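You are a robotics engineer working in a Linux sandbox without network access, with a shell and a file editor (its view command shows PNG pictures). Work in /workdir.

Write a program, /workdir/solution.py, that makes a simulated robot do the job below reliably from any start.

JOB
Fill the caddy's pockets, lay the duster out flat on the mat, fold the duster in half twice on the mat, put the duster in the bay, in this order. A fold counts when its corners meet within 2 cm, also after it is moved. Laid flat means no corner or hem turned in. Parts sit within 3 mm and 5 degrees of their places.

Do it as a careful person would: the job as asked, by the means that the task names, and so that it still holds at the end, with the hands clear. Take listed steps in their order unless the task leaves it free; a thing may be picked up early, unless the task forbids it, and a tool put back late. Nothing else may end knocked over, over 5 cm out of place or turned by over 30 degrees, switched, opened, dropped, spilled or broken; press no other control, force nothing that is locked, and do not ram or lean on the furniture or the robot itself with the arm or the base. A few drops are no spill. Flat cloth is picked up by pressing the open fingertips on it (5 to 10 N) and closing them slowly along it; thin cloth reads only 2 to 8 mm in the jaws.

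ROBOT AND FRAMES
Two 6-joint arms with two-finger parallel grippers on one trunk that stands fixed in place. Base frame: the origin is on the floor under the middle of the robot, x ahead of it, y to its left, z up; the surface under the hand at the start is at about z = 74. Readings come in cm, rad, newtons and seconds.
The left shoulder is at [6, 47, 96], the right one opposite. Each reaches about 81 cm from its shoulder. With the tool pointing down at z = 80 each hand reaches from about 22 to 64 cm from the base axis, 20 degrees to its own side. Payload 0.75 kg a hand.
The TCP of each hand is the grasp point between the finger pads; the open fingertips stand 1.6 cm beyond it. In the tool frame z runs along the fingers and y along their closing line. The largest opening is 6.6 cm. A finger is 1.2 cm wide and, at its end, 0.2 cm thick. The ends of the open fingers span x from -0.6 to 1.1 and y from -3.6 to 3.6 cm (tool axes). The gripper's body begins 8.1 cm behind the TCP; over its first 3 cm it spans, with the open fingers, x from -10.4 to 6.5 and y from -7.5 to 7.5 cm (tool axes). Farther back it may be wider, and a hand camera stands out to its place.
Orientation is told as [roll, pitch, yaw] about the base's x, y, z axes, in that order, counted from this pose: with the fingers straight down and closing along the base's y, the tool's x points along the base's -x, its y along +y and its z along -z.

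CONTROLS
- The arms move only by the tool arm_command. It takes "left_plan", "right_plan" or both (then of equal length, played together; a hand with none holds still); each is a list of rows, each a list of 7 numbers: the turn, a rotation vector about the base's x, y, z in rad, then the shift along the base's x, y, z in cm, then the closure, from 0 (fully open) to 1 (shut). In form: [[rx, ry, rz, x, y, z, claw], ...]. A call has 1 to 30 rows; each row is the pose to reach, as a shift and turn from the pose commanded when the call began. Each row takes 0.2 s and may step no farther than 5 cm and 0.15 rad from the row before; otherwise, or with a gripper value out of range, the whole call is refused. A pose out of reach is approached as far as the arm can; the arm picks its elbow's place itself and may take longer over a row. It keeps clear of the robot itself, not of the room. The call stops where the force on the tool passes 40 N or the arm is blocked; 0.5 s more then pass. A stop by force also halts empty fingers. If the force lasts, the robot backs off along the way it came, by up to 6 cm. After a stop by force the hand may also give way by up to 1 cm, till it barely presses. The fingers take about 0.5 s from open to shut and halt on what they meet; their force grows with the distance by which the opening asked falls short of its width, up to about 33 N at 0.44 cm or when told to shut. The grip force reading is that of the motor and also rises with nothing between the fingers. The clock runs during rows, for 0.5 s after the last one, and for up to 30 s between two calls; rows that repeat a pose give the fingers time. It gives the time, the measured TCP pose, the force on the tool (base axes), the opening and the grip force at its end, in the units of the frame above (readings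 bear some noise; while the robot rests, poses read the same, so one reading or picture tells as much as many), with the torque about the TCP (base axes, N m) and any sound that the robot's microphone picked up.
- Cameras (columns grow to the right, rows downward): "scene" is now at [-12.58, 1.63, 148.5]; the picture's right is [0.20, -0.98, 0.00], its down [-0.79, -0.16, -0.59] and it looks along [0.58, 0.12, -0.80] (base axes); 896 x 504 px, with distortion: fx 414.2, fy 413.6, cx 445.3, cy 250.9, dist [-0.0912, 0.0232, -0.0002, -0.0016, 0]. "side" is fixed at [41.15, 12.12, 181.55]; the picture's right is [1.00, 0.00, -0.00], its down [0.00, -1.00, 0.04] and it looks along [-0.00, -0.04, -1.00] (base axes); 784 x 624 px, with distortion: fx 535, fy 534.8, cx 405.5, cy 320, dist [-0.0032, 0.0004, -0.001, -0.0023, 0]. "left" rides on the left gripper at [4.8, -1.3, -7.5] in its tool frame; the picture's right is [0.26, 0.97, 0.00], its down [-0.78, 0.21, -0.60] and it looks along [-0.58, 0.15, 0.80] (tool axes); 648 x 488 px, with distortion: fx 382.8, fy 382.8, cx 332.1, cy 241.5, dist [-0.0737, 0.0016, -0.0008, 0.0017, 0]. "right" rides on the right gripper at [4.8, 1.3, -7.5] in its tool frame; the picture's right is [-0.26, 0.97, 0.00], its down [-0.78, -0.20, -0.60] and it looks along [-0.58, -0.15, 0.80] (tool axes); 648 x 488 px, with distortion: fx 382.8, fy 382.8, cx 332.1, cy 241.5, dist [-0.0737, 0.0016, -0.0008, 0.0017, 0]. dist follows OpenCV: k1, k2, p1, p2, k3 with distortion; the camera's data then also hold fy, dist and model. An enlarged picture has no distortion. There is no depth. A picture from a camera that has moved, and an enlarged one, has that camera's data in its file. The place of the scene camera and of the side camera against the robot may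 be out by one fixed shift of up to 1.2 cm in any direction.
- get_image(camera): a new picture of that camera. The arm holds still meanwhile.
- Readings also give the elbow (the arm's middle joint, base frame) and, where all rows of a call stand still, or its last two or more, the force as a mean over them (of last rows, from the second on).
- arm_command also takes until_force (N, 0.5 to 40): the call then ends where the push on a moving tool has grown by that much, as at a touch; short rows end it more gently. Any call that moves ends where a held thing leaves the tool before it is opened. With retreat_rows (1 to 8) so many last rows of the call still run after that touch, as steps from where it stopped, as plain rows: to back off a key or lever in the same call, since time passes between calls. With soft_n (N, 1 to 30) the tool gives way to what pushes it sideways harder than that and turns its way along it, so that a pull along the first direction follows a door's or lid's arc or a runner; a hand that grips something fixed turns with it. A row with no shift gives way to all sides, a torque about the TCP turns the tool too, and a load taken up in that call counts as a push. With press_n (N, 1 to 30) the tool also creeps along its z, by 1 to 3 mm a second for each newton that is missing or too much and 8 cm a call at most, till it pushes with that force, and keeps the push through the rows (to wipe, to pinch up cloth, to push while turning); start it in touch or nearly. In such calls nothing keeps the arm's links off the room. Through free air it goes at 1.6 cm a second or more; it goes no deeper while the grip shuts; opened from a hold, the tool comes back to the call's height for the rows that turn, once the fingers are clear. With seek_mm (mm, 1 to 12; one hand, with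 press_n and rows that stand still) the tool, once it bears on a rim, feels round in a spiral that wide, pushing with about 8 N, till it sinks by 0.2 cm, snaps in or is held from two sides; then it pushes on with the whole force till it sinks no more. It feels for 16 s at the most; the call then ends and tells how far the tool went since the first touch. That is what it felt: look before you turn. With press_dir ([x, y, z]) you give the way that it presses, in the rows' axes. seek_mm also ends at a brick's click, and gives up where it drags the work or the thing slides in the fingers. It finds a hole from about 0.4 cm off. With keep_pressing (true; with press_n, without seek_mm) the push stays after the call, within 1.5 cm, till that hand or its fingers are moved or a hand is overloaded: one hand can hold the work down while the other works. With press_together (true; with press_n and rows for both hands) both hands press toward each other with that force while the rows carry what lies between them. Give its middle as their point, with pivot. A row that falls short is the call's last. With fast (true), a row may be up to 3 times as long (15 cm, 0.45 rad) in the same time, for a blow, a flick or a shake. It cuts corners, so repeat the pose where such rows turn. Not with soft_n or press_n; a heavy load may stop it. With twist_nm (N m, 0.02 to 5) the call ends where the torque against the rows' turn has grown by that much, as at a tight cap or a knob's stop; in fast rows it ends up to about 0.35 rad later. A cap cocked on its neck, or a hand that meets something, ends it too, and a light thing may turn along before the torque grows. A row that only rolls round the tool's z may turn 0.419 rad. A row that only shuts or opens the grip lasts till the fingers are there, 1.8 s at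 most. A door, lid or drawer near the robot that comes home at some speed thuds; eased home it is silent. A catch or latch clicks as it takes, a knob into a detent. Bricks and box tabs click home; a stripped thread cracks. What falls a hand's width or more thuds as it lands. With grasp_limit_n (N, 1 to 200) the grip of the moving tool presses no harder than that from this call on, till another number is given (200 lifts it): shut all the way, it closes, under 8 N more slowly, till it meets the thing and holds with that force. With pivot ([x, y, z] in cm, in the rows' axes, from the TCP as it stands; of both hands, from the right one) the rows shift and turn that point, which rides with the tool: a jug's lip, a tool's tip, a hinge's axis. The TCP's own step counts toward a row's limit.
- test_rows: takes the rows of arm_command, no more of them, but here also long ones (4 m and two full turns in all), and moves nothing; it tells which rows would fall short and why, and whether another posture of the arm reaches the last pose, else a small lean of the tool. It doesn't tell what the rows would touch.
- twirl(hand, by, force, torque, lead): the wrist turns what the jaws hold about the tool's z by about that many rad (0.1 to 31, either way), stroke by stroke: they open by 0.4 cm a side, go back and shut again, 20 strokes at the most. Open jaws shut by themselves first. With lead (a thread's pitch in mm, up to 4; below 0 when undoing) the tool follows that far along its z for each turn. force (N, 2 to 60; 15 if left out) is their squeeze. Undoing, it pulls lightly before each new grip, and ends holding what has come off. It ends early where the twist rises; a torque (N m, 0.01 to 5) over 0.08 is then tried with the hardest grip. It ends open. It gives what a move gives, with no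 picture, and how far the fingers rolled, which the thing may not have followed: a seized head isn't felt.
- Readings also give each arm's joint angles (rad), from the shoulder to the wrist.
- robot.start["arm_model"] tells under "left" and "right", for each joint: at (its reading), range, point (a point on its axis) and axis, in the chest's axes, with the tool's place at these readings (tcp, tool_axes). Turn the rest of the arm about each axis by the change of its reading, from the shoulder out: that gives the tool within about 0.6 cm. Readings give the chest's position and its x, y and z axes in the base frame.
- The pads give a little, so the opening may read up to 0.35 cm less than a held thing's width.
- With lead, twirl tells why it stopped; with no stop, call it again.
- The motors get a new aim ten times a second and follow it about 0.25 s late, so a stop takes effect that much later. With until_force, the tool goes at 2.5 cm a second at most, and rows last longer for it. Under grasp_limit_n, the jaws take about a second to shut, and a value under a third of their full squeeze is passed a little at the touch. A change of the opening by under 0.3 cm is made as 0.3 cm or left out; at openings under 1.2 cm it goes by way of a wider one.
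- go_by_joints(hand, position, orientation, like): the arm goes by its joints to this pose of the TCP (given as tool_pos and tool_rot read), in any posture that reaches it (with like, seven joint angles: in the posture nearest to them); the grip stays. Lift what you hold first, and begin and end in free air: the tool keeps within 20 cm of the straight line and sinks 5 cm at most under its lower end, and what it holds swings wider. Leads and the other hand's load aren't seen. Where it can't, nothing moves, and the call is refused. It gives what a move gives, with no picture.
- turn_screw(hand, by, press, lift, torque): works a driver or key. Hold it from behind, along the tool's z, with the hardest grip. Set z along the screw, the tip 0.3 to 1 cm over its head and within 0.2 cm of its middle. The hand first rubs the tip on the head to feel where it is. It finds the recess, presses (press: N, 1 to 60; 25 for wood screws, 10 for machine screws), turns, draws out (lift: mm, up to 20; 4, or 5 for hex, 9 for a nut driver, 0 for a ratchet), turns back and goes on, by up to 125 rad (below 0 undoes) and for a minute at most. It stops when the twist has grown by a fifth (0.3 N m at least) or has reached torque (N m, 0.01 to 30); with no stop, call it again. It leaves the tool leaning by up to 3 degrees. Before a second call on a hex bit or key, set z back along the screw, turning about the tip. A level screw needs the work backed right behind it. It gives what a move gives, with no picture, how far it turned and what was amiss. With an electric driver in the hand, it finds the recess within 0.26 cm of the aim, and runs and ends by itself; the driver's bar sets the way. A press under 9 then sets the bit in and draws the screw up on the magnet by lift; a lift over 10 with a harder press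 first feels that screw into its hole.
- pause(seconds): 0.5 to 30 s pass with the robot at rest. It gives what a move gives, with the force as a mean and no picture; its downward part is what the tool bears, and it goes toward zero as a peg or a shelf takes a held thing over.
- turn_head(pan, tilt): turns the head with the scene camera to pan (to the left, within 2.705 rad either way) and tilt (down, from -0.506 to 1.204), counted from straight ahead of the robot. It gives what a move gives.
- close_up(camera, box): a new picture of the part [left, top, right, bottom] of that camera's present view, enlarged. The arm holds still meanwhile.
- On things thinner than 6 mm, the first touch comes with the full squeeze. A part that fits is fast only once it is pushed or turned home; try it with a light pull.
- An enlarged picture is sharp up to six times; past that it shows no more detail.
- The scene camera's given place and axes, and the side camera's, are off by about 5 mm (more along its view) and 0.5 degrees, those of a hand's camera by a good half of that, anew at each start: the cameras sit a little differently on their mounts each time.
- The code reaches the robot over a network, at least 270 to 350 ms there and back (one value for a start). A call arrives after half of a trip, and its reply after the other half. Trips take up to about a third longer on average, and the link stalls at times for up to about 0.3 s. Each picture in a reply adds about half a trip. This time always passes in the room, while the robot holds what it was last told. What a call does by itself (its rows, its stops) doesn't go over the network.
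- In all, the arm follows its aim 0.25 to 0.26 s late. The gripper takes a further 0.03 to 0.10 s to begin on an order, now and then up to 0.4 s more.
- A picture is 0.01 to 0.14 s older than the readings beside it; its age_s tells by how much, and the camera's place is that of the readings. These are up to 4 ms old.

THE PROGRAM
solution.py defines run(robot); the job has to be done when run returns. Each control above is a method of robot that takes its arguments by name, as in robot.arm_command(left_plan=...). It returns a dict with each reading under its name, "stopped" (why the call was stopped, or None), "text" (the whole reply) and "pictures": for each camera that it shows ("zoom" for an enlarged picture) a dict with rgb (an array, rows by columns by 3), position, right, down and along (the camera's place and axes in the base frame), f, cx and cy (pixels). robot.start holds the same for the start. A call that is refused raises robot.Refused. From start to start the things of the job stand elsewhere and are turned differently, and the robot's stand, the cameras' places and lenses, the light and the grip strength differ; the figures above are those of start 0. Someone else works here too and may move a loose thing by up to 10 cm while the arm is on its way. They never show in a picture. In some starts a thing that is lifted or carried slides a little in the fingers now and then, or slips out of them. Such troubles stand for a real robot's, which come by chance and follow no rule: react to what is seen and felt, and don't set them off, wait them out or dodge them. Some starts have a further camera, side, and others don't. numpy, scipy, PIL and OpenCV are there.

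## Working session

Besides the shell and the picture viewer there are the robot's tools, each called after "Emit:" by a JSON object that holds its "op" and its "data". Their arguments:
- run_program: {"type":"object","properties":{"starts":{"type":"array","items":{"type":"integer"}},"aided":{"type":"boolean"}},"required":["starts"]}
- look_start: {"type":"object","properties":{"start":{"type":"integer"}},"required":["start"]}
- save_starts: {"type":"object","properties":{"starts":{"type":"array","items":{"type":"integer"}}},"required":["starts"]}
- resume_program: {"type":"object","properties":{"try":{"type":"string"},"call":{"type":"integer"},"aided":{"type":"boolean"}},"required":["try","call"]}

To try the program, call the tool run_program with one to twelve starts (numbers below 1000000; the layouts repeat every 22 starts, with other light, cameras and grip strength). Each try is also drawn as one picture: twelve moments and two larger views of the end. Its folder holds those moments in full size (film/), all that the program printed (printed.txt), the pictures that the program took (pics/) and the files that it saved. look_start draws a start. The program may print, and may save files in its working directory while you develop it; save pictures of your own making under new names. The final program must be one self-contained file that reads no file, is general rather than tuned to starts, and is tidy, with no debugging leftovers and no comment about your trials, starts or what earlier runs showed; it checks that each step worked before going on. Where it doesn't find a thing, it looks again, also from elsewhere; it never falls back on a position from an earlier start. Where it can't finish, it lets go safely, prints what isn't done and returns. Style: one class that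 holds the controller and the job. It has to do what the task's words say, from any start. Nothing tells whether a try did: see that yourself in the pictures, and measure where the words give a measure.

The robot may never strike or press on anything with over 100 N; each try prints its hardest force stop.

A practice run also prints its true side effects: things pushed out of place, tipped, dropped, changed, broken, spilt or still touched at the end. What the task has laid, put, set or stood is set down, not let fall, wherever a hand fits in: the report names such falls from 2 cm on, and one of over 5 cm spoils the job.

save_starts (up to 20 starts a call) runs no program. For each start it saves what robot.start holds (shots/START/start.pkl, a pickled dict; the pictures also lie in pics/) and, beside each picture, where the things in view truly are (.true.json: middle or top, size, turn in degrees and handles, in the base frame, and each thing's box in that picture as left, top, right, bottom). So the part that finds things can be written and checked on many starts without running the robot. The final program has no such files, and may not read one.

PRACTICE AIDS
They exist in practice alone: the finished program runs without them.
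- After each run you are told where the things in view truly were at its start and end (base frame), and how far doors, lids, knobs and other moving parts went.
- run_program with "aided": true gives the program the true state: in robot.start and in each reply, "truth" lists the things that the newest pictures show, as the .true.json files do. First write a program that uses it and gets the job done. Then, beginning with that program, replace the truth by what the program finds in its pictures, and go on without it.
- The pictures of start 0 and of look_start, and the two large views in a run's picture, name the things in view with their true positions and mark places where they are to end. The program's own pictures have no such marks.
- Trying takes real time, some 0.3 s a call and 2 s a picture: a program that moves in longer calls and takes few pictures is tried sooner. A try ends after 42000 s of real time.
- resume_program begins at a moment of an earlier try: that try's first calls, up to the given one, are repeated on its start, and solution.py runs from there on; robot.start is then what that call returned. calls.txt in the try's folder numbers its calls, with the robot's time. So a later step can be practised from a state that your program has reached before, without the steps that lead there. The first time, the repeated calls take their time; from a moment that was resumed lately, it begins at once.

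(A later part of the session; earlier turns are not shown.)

```bash
cd /workdir; cat src/a_geom.py src/b_cloth.py
```

```text
"""Fill the service caddy, then lay the duster flat, fold it twice and stow it in the bay.

Lengths are in cm and angles in rad. All places are told in a table frame: the base frame as the
scene camera sees it once that camera has been levelled on the cutting mat. Each arm is calibrated
into the same frame from its hand camera's pictures of the mat.
"""
from collections import Counter
from functools import lru_cache, partial
from itertools import chain, permutations, product
from operator import attrgetter, itemgetter
from types import SimpleNamespace as Bag

import cv2
import numpy as np
from scipy import ndimage
from scipy.optimize import least_squares
from scipy.spatial.distance import cdist
from scipy.spatial.transform import Rotation

LEFT, RIGHT = "left", "right"
SIDE = {LEFT: 1.0, RIGHT: -1.0}
UP = np.array([0.0, 0.0, 1.0])
TABLE = 74.0
DOWNWARD = np.diag([-1.0, 1.0, -1.0])
FULL_GAP = 6.59
TIP = np.array([0.3, 0.0, 1.65])
HAND_CAMERA = np.array([4.8, 0.0, -7.5])
ROW_TIME = 0.2
MAT_HALF, MAT_CELL = 18.5, 37.0 / 8.5


# ---------------------------------------------------------------- geometry

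def turn(vector):
    return cv2.Rodrigues(np.asarray(vector, float))[0]


def turn_of(matrix):
    return Rotation.from_matrix(matrix).as_rotvec()


def about_y(angle):
    c, s = np.cos(angle), np.sin(angle)
    return np.array([[c, 0, s], [0, 1, 0], [-s, 0, c]])


def about_z(angle):
    c, s = np.cos(angle), np.sin(angle)
    return np.array([[c, -s, 0], [s, c, 0], [0, 0, 1]])


def wrap(angle, period=2 * np.pi):
    return (angle + period / 2) % period - period / 2


def norm(vectors):
    return np.linalg.norm(vectors, axis=-1)


def unit(vectors):
    vectors = np.asarray(vectors, float)
    return vectors / np.maximum(norm(vectors), 1e-9)[..., None]


def heading(vector):
    return float(np.arctan2(vector[1], vector[0]))


def toward(angle):
    return np.array([np.cos(angle), np.sin(angle)])


def across(vectors):
    """The plane vectors turned a quarter to the left."""
    vectors = np.asarray(vectors, float)
    return np.stack([-vectors[..., 1], vectors[..., 0]], -1)


def at_height(points, height):
    """The plane points raised to this height over the table."""
    points = np.asarray(points, float)[..., :2]
    return np.concatenate([points, np.broadcast_to(TABLE + height, points.shape[:-1])[..., None]], -1)


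def square(centre, half, yaw=0.0):
    """Corners of a rectangle, counter-clockwise from the one at +x, +y."""
    return np.asarray(centre)[:2] + (np.array([[1, 1], [-1, 1], [-1, -1], [1, -1]]) * half) @ about_z(yaw)[:2, :2].T


def level(vector):
    return np.r_[vector[:2], 0.0]


def tool_axes(yaw, lean=0.0, roll=0.0):
    """A tool that faces yaw and closes across it, with its fingers leaning forward and rolled to the left."""
    return about_z(yaw) @ turn([roll, 0, 0]) @ about_y(np.pi - lean)


# ---------------------------------------------------------------- kinematics

def arm_shape(model, chest, side):
    """Link lengths of an arm, with room for the errors that the calibration finds."""
    point, tcp = np.array(model["point"]), np.array(model["tcp"])
    upper = point[3] - point[1]
    slope = np.arctan2(upper[:2] @ toward(-side * model["at"][0]), upper[2])
    return Bag(side=side, shoulder=point[1] + chest, upper=norm(upper), crank=slope - model["at"][1],
               fore=norm(point[5] - point[3]), hand=norm(tcp - point[5]),
               limits=np.delete(np.array(model["range"]), 2, 0), errors=np.zeros(15))


def forward(arm, q):
    swing, elbow = about_z(-arm.side * q[0]), q[1] + q[2]
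    axes = swing @ about_y(elbow) @ about_z(-arm.side * q[3]) @ about_y(q[4]) @ about_z(-arm.side * q[5])
    wrist = (arm.upper * about_y(q[1] + arm.crank) + arm.fore * about_y(elbow))[:, 2]
    return arm.shoulder + swing @ wrist + arm.hand * axes[:, 2], axes


def inverse(arm, place, axes, spare=1e-3):
    """Joint angles with the elbow up and the wrist bent down; a stretched arm if out of reach."""
    wrist = place - arm.hand * axes[:, 2] - arm.shoulder
    span = min(norm(wrist), arm.upper + arm.fore - spare)
    slope = np.arctan2(norm(wrist[:2]), wrist[2])
    up = np.arccos(np.clip((arm.upper ** 2 + span ** 2 - arm.fore ** 2) / (2 * arm.upper * span), -1, 1))
    down = np.arccos(np.clip((arm.fore ** 2 + span ** 2 - arm.upper ** 2) / (2 * arm.fore * span), -1, 1))
    rest = (about_z(heading(wrist)) @ about_y(slope + down)).T @ axes
    return np.array([-arm.side * heading(wrist), slope - up - arm.crank, up + down + arm.crank,
                     -arm.side * np.arctan2(rest[1, 2], rest[0, 2]), np.arccos(np.clip(rest[2, 2], -1, 1)),
                     -arm.side * np.arctan2(rest[2, 1], -rest[2, 0])])


def true_pose(arm, place, axes, errors=None):
    """Where the tool really is when the motors read this pose."""
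    errors = arm.errors if errors is None else errors
    place, axes = forward(arm, inverse(arm, place, axes) + errors[:6])
    return place + errors[6:9], axes


def motor_pose(arm, place, axes):
    """What the motors must read for the tool to be really at this pose, or as near as the arm reaches."""
    q = inverse(arm, place - arm.errors[6:9], axes, 0.9) - arm.errors[:6]
    return forward(arm, np.clip(q, arm.limits[:, 0] + 0.03, arm.limits[:, 1] - 0.03))


def reaches(arm, place, axes, spare=1.2, twist=1.9):
    """Whether the arm takes this pose clear of its limits and of a straight wrist."""
    place = place - arm.errors[6:9]
    if norm(place - arm.hand * axes[:, 2] - arm.shoulder) > arm.upper + arm.fore - spare:
        return False
    q = inverse(arm, place, axes) - arm.errors[:6]
    inside = np.all(q > arm.limits[:, 0] + 0.12) and np.all(q < arm.limits[:, 1] - [0.12, 0.06, 0.12, 0.12, 0.12, 0.12])
    return bool(inside and q[4] > 0.25 and abs(q[3]) < twist)


def rows_between(arms, starts, ends, stride, twist, least):
    """Even steps from one (place, axes, gap) of each hand to another, none longer than given.

    The tools go straight, and turn the way that their joints can follow.
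    """
    angles = {hand: [inverse(arms[hand], *pose[:2]) for pose in (starts[hand], ends[hand])] for hand in starts}

    def between(hand, part):
        (place, _, gap), (q, end_q) = starts[hand], angles[hand]
        return (place + part * (ends[hand][0] - place), forward(arms[hand], q + part * (end_q - q))[1],
                gap + part * (ends[hand][2] - gap))

    count = least
    for hand in starts:
        axes = [between(hand, part)[1] for part in np.linspace(0, 1, 7)]
        swing = 6 * max(norm(turn_of(after @ before.T)) for before, after in zip(axes, axes[1:]))
        count = max(count, norm(ends[hand][0] - starts[hand][0]) / stride, swing / twist)
    count = int(np.ceil(count - 1e-6))
    return [{hand: between(hand, part) for hand in starts} for part in np.arange(1, count + 1) / count]


def run_up(arm, place, axes):
    """Waypoints down to a pose that leave each joint running one fixed way, so that its friction repeats."""
    q = inverse(arm, place, axes)
    rise = inverse(arm, place + 1.5 * UP, axes) - q
    return [forward(arm, q + np.where(rise > -1e-3, 1, -1) * np.maximum(np.abs(rise), 0.022)), (), (place, axes)]


@lru_cache(None)
def hull_of(gap):
    """Points on the gripper's outside in the tool frame; the first eight are the finger ends."""
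    points = []
    for z in (1.65, 0.8, *np.arange(0.0, -7.1, -1.0)):
        half, thick = min(0.6 + 0.27 * (1.7 - z), 2.4), min(0.25 + 0.52 * (1.7 - z), 4.0)
        points += [[0.3 + x, side * (gap / 2 + y), z] for x in np.linspace(-half, half, 2 if z > 0 else 4)
                   for side in (-1, 1) for y in np.linspace(0, thick, 2 if z > -2 else 3)]
    blocks = [((-2, -0.5, 1, 2.5), np.linspace(-7.5, 7.5, 11), (-8, -11)),
              ((3.7, 5.1, 6.5), np.linspace(-2.7, 2.7, 5), (-5.6, -7.1, -8.6)),
              (np.linspace(-12, -3.5, 7), np.linspace(-3, 3, 5), (-8, -11.5, -15)),
              ((-4, 0, 4), (-4, 0, 4), (-15, -20, -23))]
    return np.array(points + [[x, y, z] for xs, ys, zs in blocks for x in xs for y in ys for z in zs], float)


def body(place, axes, gap):
    return place + hull_of(gap) @ axes.T


def tip_offset(axes):
    """From the TCP to the point midway between the fingertips' lowest edges."""
    return axes @ (TIP + [0.6 * np.clip(-axes[2, 0] / 0.2, -1, 1), 0, 0])


def tip_pose(spot, axes):
    return spot - tip_offset(axes), axes


# ---------------------------------------------------------------- cameras

def view_of(picture):
    u, _, vt = np.linalg.svd(np.stack([picture["right"], picture["down"], picture["along"]], 1))
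    return Bag(rgb=picture["rgb"], axes=u @ vt, place=np.array(picture["position"], float),
               focal=np.array([picture["f"], picture.get("fy", picture["f"])], float),
               centre=np.array([picture["cx"], picture["cy"]], float),
               dist=np.array(picture.get("dist", np.zeros(5)), float), maps={})


def posed(view, place, axes):
    return Bag(**{**vars(view), "place": place, "axes": axes})


def nudged(view, change, pivot):
    """The view turned by change[:3] about the pivot, then shifted by change[3:]."""
    rotation = turn(change[:3])
    return posed(view, pivot + rotation @ (view.place - pivot) + change[3:], rotation @ view.axes)


def project(view, points):
    local = (np.asarray(points, float) - view.place) @ view.axes
    x, y = np.moveaxis(local[..., :2] / np.maximum(local[..., 2:], 1e-3), -1, 0)
    k1, k2, p1, p2, k3 = view.dist
    r2 = np.minimum(x * x + y * y, 2.5)
    gain = 1 + r2 * (k1 + r2 * (k2 + r2 * k3))
    bent = [x * gain + 2 * p1 * x * y + p2 * (r2 + 2 * x * x), y * gain + p1 * (r2 + 2 * y * y) + 2 * p2 * x * y]
    return np.stack(bent, -1) * view.focal + view.centre


def rays(view, pixels):
    plain = (np.asarray(pixels, float) - view.centre) / view.focal
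    if view.dist.any() and plain.size:
        plain = cv2.undistortPoints(plain.reshape(-1, 1, 2), np.eye(3), view.dist).reshape(plain.shape)
    return np.concatenate([plain, np.ones(plain.shape[:-1] + (1,))], -1) @ view.axes.T


def on_level(view, pixels, height=0.0):
    """Where the pixels' rays meet the level plane at this height over the table."""
    ray = rays(view, pixels)
    return view.place + ray * ((TABLE + height - view.place[2]) / np.minimum(ray[..., 2], -0.02))[..., None]


def in_picture(view, pixels, margin=3):
    size = np.array(view.rgb.shape[1::-1])
    return np.all((pixels > margin) & (pixels < size - 1 - margin), -1)


def sample(image, pixels, outside=np.nan):
    flat = np.asarray(pixels, np.float32).reshape(-1, 2)
    grid = np.concatenate([flat, np.zeros((1000 - len(flat) % 1000, 2), np.float32)]).reshape(-1, 1000, 2)
    values = cv2.remap(image.astype(np.float32, copy=False), grid, None, cv2.INTER_LINEAR,
                       borderMode=cv2.BORDER_CONSTANT, borderValue=(outside,) * 4)
    return values.reshape((-1,) + image.shape[2:])[:len(flat)].reshape(np.shape(pixels)[:-1] + image.shape[2:])


def colours(view):
    """Smoothed, white-balanced colour, hue (degrees), saturation and value of a view, and its plainest masks."""
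    if not view.maps:
        smooth = cv2.GaussianBlur(view.rgb.astype(np.float32), (0, 0), 0.8)
        sparse = smooth[::6, ::6].reshape(-1, 3)
        greys = sparse[(np.ptp(sparse, axis=1) < 0.2 * sparse.max(1)) & (sparse.max(1) > 70)]
        if len(greys) > 200:
            smooth /= np.median(greys / greys.mean(1, keepdims=True), 0)
        hue, sat, val = cv2.split(cv2.cvtColor(smooth, cv2.COLOR_RGB2HSV))
        view.maps.update(smooth=smooth, hue=hue, sat=sat, val=val,
                         green=(hue > 115) & (hue < 180) & (sat > 0.3) & (val > 35),
                         pale=(sat < 0.2) & (val > 95))
    return Bag(**view.maps)


def peak_offsets(score, steps, least, weight=1.0):
    """For each row of scores, the place of its best peak between the steps, and whether it has one."""
    score = np.nan_to_num(score)
    peaks = (score == ndimage.maximum_filter1d(score, 3, 1)) & (score > least)
    rating = (score * weight * peaks)[:, 1:-1]
    best = rating.argmax(1) + 1
    before, top, after = (score[np.arange(len(best)), best + k] for k in (-1, 0, 1))
    shift = 0.5 * (before - after) / np.minimum(before - 2 * top + after, -1e-6)
    return steps[best] + np.clip(shift, -1, 1) * (steps[1] - steps[0]), rating.max(1) > 0


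def profiles(view, image, points, tangents, steps):
    """Cuts through the image across model edges: their pixels, normals (to the left) and values."""
    pixels = project(view, points)
    along = unit(project(view, points + 0.05 * tangents) - pixels)
    normals = -across(along)
    cuts = pixels[:, None] + steps[None, :, None] * normals[:, None]
    return pixels, normals, np.mean([sample(image, cuts + k * along[:, None]) for k in (-1.5, 0, 1.5)], 0)


def misfit(view, match):
    return np.sum((project(view, match.points) - match.pixels) * match.normals, -1)


# ---------------------------------------------------------------- the mat

def mat_lines(mat):
    """Points on the mat's grid lines and on its rim, their tangents, and which lie on the grid."""
    run = np.arange(-17.0, 17.1, 0.85)
    free = run[np.abs(wrap(run, MAT_CELL)) > 0.4]
    lines = [(k * MAT_CELL, free, side) for k in range(-4, 5) for side in (0, 1)]
    lines += [(MAT_HALF, run, side) for side in range(4)]
    points, tangents, grid = [], [], []
    for offset, stops, side in lines:
        out = toward(mat.yaw + side * np.pi / 2)
        points.append(at_height(mat.centre + offset * out - stops[:, None] * across(out), 0.0))
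        tangents.append(np.tile(np.r_[-across(out), 0], (len(stops), 1)))
        grid.append(np.full(len(stops), offset < MAT_HALF))
    return np.vstack(points), np.vstack(tangents), np.concatenate(grid)


def match_mat(view, mat, reach):
    points, tangents, grid = mat_lines(mat)
    seen = in_picture(view, project(view, points)) & ((points - view.place) @ view.axes[:, 2] > 3)
    maps, steps = colours(view), np.arange(-reach - 3, reach + 3.1, 0.5)
    pixels, normals, cut = profiles(view, np.dstack([maps.smooth[..., 0], maps.green]),
                                    points[seen], tangents[seen], steps)
    red, green = cut[..., 0], cut[..., 1]
    inner, middle, outer = red[:, :-12], red[:, 6:-6], red[:, 12:]
    line = (middle - (inner + outer) / 2) * (middle > np.maximum(inner, outer)) * (green[:, 12:] > 0.9)
    rim = (red[:, 8:-4] - red[:, 4:-8]) / 4 * (green[:, 12:] < 0.1)
    offsets, good = peak_offsets(np.where(grid[seen, None], line, rim) * (green[:, :-12] > 0.9), steps[6:-6], 3.5)
    return Bag(points=points[seen][good], normals=normals[good],
               pixels=(pixels + offsets[:, None] * normals)[good])


def mat_votes(view, stride):
    """Sparse pixels that show mat (+1) or bare table (-1)."""
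    maps = colours(view)
    green = cv2.morphologyEx(maps.green.astype(np.uint8), cv2.MORPH_OPEN, np.ones((5, 5), np.uint8))
    votes = (green * 1.0 - maps.pale)[::stride, ::stride]
    rows, columns = np.nonzero(votes)
    return np.stack([columns, rows], -1) * float(stride), votes[rows, columns]


def mat_overlap(spots, votes, centre, yaw, softness):
    local = (spots[:, :2] - centre) @ about_z(yaw)[:2, :2]
    wrong = np.minimum((MAT_HALF - np.abs(local).max(1)) * votes, 0)
    return np.sqrt(np.log1p((wrong / softness) ** 2))


def find_mat(view):
    """The mat's centre and yaw as this view shows them, or None."""
    pixels, votes = mat_votes(view, 3)
    spots = on_level(view, pixels)
    near = norm(spots[:, :2]) < 110
    if np.sum(votes[near] > 0) < 150:
        return None
    guess = np.r_[np.median(spots[near & (votes > 0), :2], 0), 0.0]
    near &= norm(spots[:, :2] - guess[:2]) < 36
    fits = []
    for guess[2] in (-0.5, 0.0, 0.5):
        fit = least_squares(lambda a: mat_overlap(spots[near], votes[near], a[:2], a[2], 2.0), guess)
        fits.append(least_squares(lambda a: mat_overlap(spots[near], votes[near], a[:2], a[2], 0.4), fit.x))
    best = min(fits, key=lambda fit: fit.cost).x
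    return Bag(centre=best[:2], yaw=wrap(best[2], np.pi / 2))


def align_to_mat(view, mat, pivot, rough):
    """The view moved till it agrees with the mat, with the edge matches that bear it out, or None."""
    if rough:
        pixels, votes = mat_votes(view, 8)
        change = np.zeros(6)
        for softness in (1.0, 0.3):
            change = least_squares(lambda a: np.r_[
                mat_overlap(on_level(nudged(view, a, pivot), pixels), votes, mat.centre, mat.yaw, softness),
                a[:3] / 0.03, a[3:] / 0.2], change, max_nfev=25).x
        view = nudged(view, change, pivot)
    for reach in (13, 6, 3):
        match = match_mat(view, mat, reach)
        if len(match.points) < 80:
            return None
        fit = least_squares(lambda a: np.r_[misfit(nudged(view, a, pivot), match), 3 * a[:3], 0.1 * a[3:]],
                            np.zeros(6), loss="cauchy", f_scale=reach / 6)
        view = nudged(view, fit.x, pivot)
    good = np.abs(misfit(view, match)) < 0.7
    if good.mean() < 0.7 or good.sum() < 80:
        return None
    return view, Bag(**{key: value[good] for key, value in vars(match).items()})


def hand_view(arm, shot, errors=None):
    """A hand camera's picture with the place that the camera really had."""
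    errors = arm.errors if errors is None else errors
    place, axes = true_pose(arm, *shot.reading, errors)
    mount = shot.reading[1].T @ (shot.view.place - shot.reading[0]) + errors[9:12]
    return posed(shot.view, place + axes @ mount, axes @ turn(errors[12:]) @ shot.reading[1].T @ shot.view.axes)


# ---------------------------------------------------------------- the duster

CLOTH = 29.3
TIME_LIMIT = 3000.0
OUTLINE_STEP = 0.25
WAYS_TO_REACH = sorted(product(np.arange(0, 0.8, 0.075), np.arange(0, 1.1, 0.06), (0, 0.1, 0.25)),
                       key=lambda way: np.dot(way, [0.45, 1, 3]))
CORNER_WEIGHTS = [4.0, 0.8, -0.9, -3.0, -2.0, 1.9, -3.2]


def yellowness(view):
    red, green, blue = np.moveaxis(colours(view).smooth, -1, 0)
    return (np.minimum(red, green) - blue - 1.5 * np.maximum(0.68 * red - green, 0)) / (red + green + blue + 25)


def find_duster(view, region, height=0.2):
    """The largest yellow patch within these corners, as an even, counter-clockwise outline at this height."""
    score = yellowness(view)
    inside = np.zeros(score.shape, np.uint8)
    rim = np.linspace(region, np.roll(region, -1, 0), 12, axis=1).reshape(-1, 2)
    cv2.fillPoly(inside, [project(view, at_height(rim, 1.0)).astype(np.int32)], 1)
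    labels, count = ndimage.label((score > 0.095) & (inside > 0))
    if not count:
        return None
    patch = labels == np.bincount(labels[labels > 0]).argmax()
    mask = ndimage.binary_dilation(patch, iterations=4) & (score > 0.45 * np.median(score[patch]))
    pixels = max(cv2.findContours(mask.astype(np.uint8), cv2.RETR_EXTERNAL, cv2.CHAIN_APPROX_NONE)[0], key=len)[:, 0]
    spots = ndimage.gaussian_filter1d(on_level(view, pixels, height)[:, :2], 1.5, axis=0, mode="wrap")
    area = cv2.contourArea(spots.astype(np.float32), True)
    if abs(area) < 60:
        return None
    spots = np.vstack([spots, spots[:1]])[::int(np.sign(area))]
    run = np.r_[0, np.cumsum(norm(np.diff(spots, axis=0)))]
    outline = np.stack([np.interp(np.arange(0, run[-1], OUTLINE_STEP), run, row) for row in spots.T], -1)
    moments = cv2.moments(outline.astype(np.float32))
    return Bag(outline=outline, area=abs(area), view=view, whole=bool(in_picture(view, pixels).all()),
               shape=fit_shape(outline), centre=np.array([moments["m10"], moments["m01"]]) / moments["m00"])


def depth_in(outline, points):
    """How far plane points lie inside an outline; below zero outside."""
    flat = np.reshape(points, (-1, 2))
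    distances = cdist(flat, outline)
    nearest = distances.argmin(1)
    inward = across(np.roll(outline, -2, 0) - np.roll(outline, 2, 0))[nearest]
    return (distances.min(1) * np.sign(np.sum((flat - outline[nearest]) * inward, -1))).reshape(np.shape(points)[:-1])


def bends(outline, reach):
    """How far the outline turns left at each point, between chords of this length."""
    steps = int(round(reach / OUTLINE_STEP))
    before, after = outline - np.roll(outline, steps, 0), np.roll(outline, -steps, 0) - outline
    return np.arctan2(np.sum(across(before) * after, -1), np.sum(before * after, -1))


def bulge(outline, first, last):
    """How far the outline strays from its chord between two of its points."""
    run = np.roll(outline, -first, 0)[:(last - first) % len(outline) + 1]
    return float(np.abs((run - run[0]) @ across(unit(run[-1] - run[0]))).max())


def cloth_near(duster, spot, radius, step):
    """Pixels of the cloth round a spot, clear of its outline."""
    offsets = np.mgrid[-radius:radius:step, -radius:radius:step].reshape(2, -1).T
    points = spot + offsets[norm(offsets) < radius]
    depth = depth_in(duster.outline, points)
    return project(duster.view, at_height(points[depth >= min(0.35, depth.max())], 0.2))


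def lightness(view):
    smooth = colours(view).smooth
    return cv2.GaussianBlur(np.log(smooth[..., 0] + smooth[..., 1] + 10), (0, 0), 0.6)


def outline_tips(duster, laid):
    """The points of the outline, each with the odds that it is one of the duster's own corners.

    A corner is crisp and evenly lit, and lies far from where the duster was last held. The end of
    a fold is blunt, has a grey sheen, or has an inner edge running into it.
    """
    outline, light = duster.outline, lightness(duster.view)
    slope, yellow = np.hypot(*np.gradient(light)), yellowness(duster.view)
    whole = cloth_near(duster, duster.centre, 20, 0.7)
    plain_slope, plain_yellow = (np.median(sample(image, whole, 0)) for image in (slope, yellow))
    trailing = np.zeros(len(outline)) if laid is None else cdist(outline, np.linspace(*laid, 30)).min(1)
    fine, middle = bends(outline, 0.5), bends(outline, 2.0)
    sharp = bends(outline, 0.75) + middle
    tips = []
    for index in np.nonzero((sharp == ndimage.maximum_filter1d(sharp, 19, mode="wrap")) & (middle > 0.5))[0]:
        close, wide = (cloth_near(duster, outline[index], radius, 0.2) for radius in (2.0, 4.0))
        rough = np.ptp(np.percentile(sample(light, wide, 0), [3, 97]))
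        signs = [min(fine[index], 1.3), min(middle[index], 1.6),
                 np.log(np.percentile(sample(slope, close, 0), 97) / plain_slope + 0.01),
                 1 - np.percentile(sample(yellow, close, 0), 5) / plain_yellow, rough,
                 trailing[index] / max(trailing.max(), 1), 1]
        tips.append(Bag(index=int(index), spot=outline[index], rough=rough, signs=signs,
                        odds=float(1 / (1 + np.exp(-np.dot(CORNER_WEIGHTS, signs))))))
    return tips


def pair_merit(duster, a, b):
    """What a pass from two tips is worth: most when they are the ends of one hem."""
    length = norm(a.spot - b.spot)
    strays = min(bulge(duster.outline, a.index, b.index), bulge(duster.outline, b.index, a.index))
    hem = np.exp(-(strays / 2.0) ** 2) * min(length / 27, 1) ** 2 * (length < CLOTH + 2)
    both, neither = a.odds * b.odds, (1 - a.odds) * (1 - b.odds)
    return (both * (0.85 + 0.15 * hem if length < CLOTH + 2 else 0.55)
            + (1 - both - neither) * (0.3 + 0.4 * hem) + neither * 0.15)


def fit_rectangle(outline):
    """The rectangle that follows most of an outline."""
    centre, size, angle = cv2.minAreaRect(outline.astype(np.float32))
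    yaw = wrap(np.radians(angle), np.pi / 2)
    size = size if abs(wrap(np.radians(angle), np.pi)) <= np.pi / 4 else size[::-1]
    a = least_squares(lambda a: (np.abs((outline - a[:2]) @ about_z(a[4])[:2, :2]) - a[2:4]).max(1),
                      np.r_[centre, np.array(size) / 2, yaw], loss="soft_l1", f_scale=0.15).x
    return Bag(centre=a[:2], size=2 * a[2:4], yaw=a[4])


def fit_side(outline, start, end):
    """The line, as a point and a direction, that the outline follows midway between these two points."""
    along = (outline - start) @ unit(end - start) / norm(end - start)
    aside = (outline - start) @ across(unit(end - start))
    near = (np.abs(along - 0.5) < 0.34) & (np.abs(aside) < 4)
    if near.sum() >= 8:
        line = least_squares(lambda a: a[0] + a[1] * along[near] - aside[near], [0, 0], loss="soft_l1", f_scale=0.15).x
        start, end = np.array([start, end]) + np.cumsum(line)[:, None] * across(unit(end - start))
    return start, unit(end - start)


def fit_shape(outline):
    """The four straight sides of an outline. Corners run far left, near left, near right, far right."""
    shape = fit_rectangle(outline)
    box = square(shape.centre, shape.size / 2, shape.yaw)
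    lines = [fit_side(outline, *ends) for ends in zip(box, np.roll(box, -1, 0))]
    shape.corners = np.array([a + u * np.linalg.lstsq(np.stack([u, -v], 1), b - a, rcond=None)[0][0]
                              for (a, u), (b, v) in zip(lines[-1:] + lines[:-1], lines)])
    sides = np.roll(shape.corners, -1, 0) - shape.corners
    shape.sides, shape.blunt = norm(sides), cdist(shape.corners, outline).min(1)
    shape.skew = float(np.abs(np.sum(unit(sides) * unit(np.roll(sides, 1, 0)), 1)).max())
    shape.stray = float(np.abs(np.min([(outline - a) @ across(u) for a, u in lines], 0)).max())
    return shape


def has_shape(shape, depth, width, within):
    """Whether a shape is a whole rectangle of about this size along x and along y."""
    errors = np.r_[shape.sides - [depth, width, depth, width], shape.blunt, shape.stray, 7 * shape.skew]
    return bool(np.abs(errors).max() < within)


def is_strip(shape):
    return has_shape(shape, CLOTH / 2, CLOTH, 1.8)


def is_packet(shape):
    return has_shape(shape, CLOTH / 2 + 0.5, CLOTH / 2, 2.6)


def bisector(shape, corner):
    """The way from a corner into the shape."""
    return unit(unit(np.roll(shape.corners, -corner, 0)[[1, -1]] - shape.corners[corner]).sum(0))


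def standing_corner(duster, shape):
    """Which corner of an otherwise open duster stands up, as its shaded face shows, or None."""
    if np.abs(shape.sides - CLOTH).max() > 1.6 or np.sort(shape.blunt)[1] > 1.15:
        return None
    light = lightness(duster.view)
    plain = np.median(sample(light, cloth_near(duster, duster.centre, 20, 0.7), 0))
    for corner in np.argsort(-shape.blunt):
        near = cloth_near(duster, shape.corners[corner] + (shape.blunt[corner] + 0.8) * bisector(shape, corner), 2.6, 0.15)
        if 1.15 <= shape.blunt[corner] < 3.2 and np.percentile(sample(light, near, 0), 2) < plain - 0.08:
            return int(corner)
    return None
```

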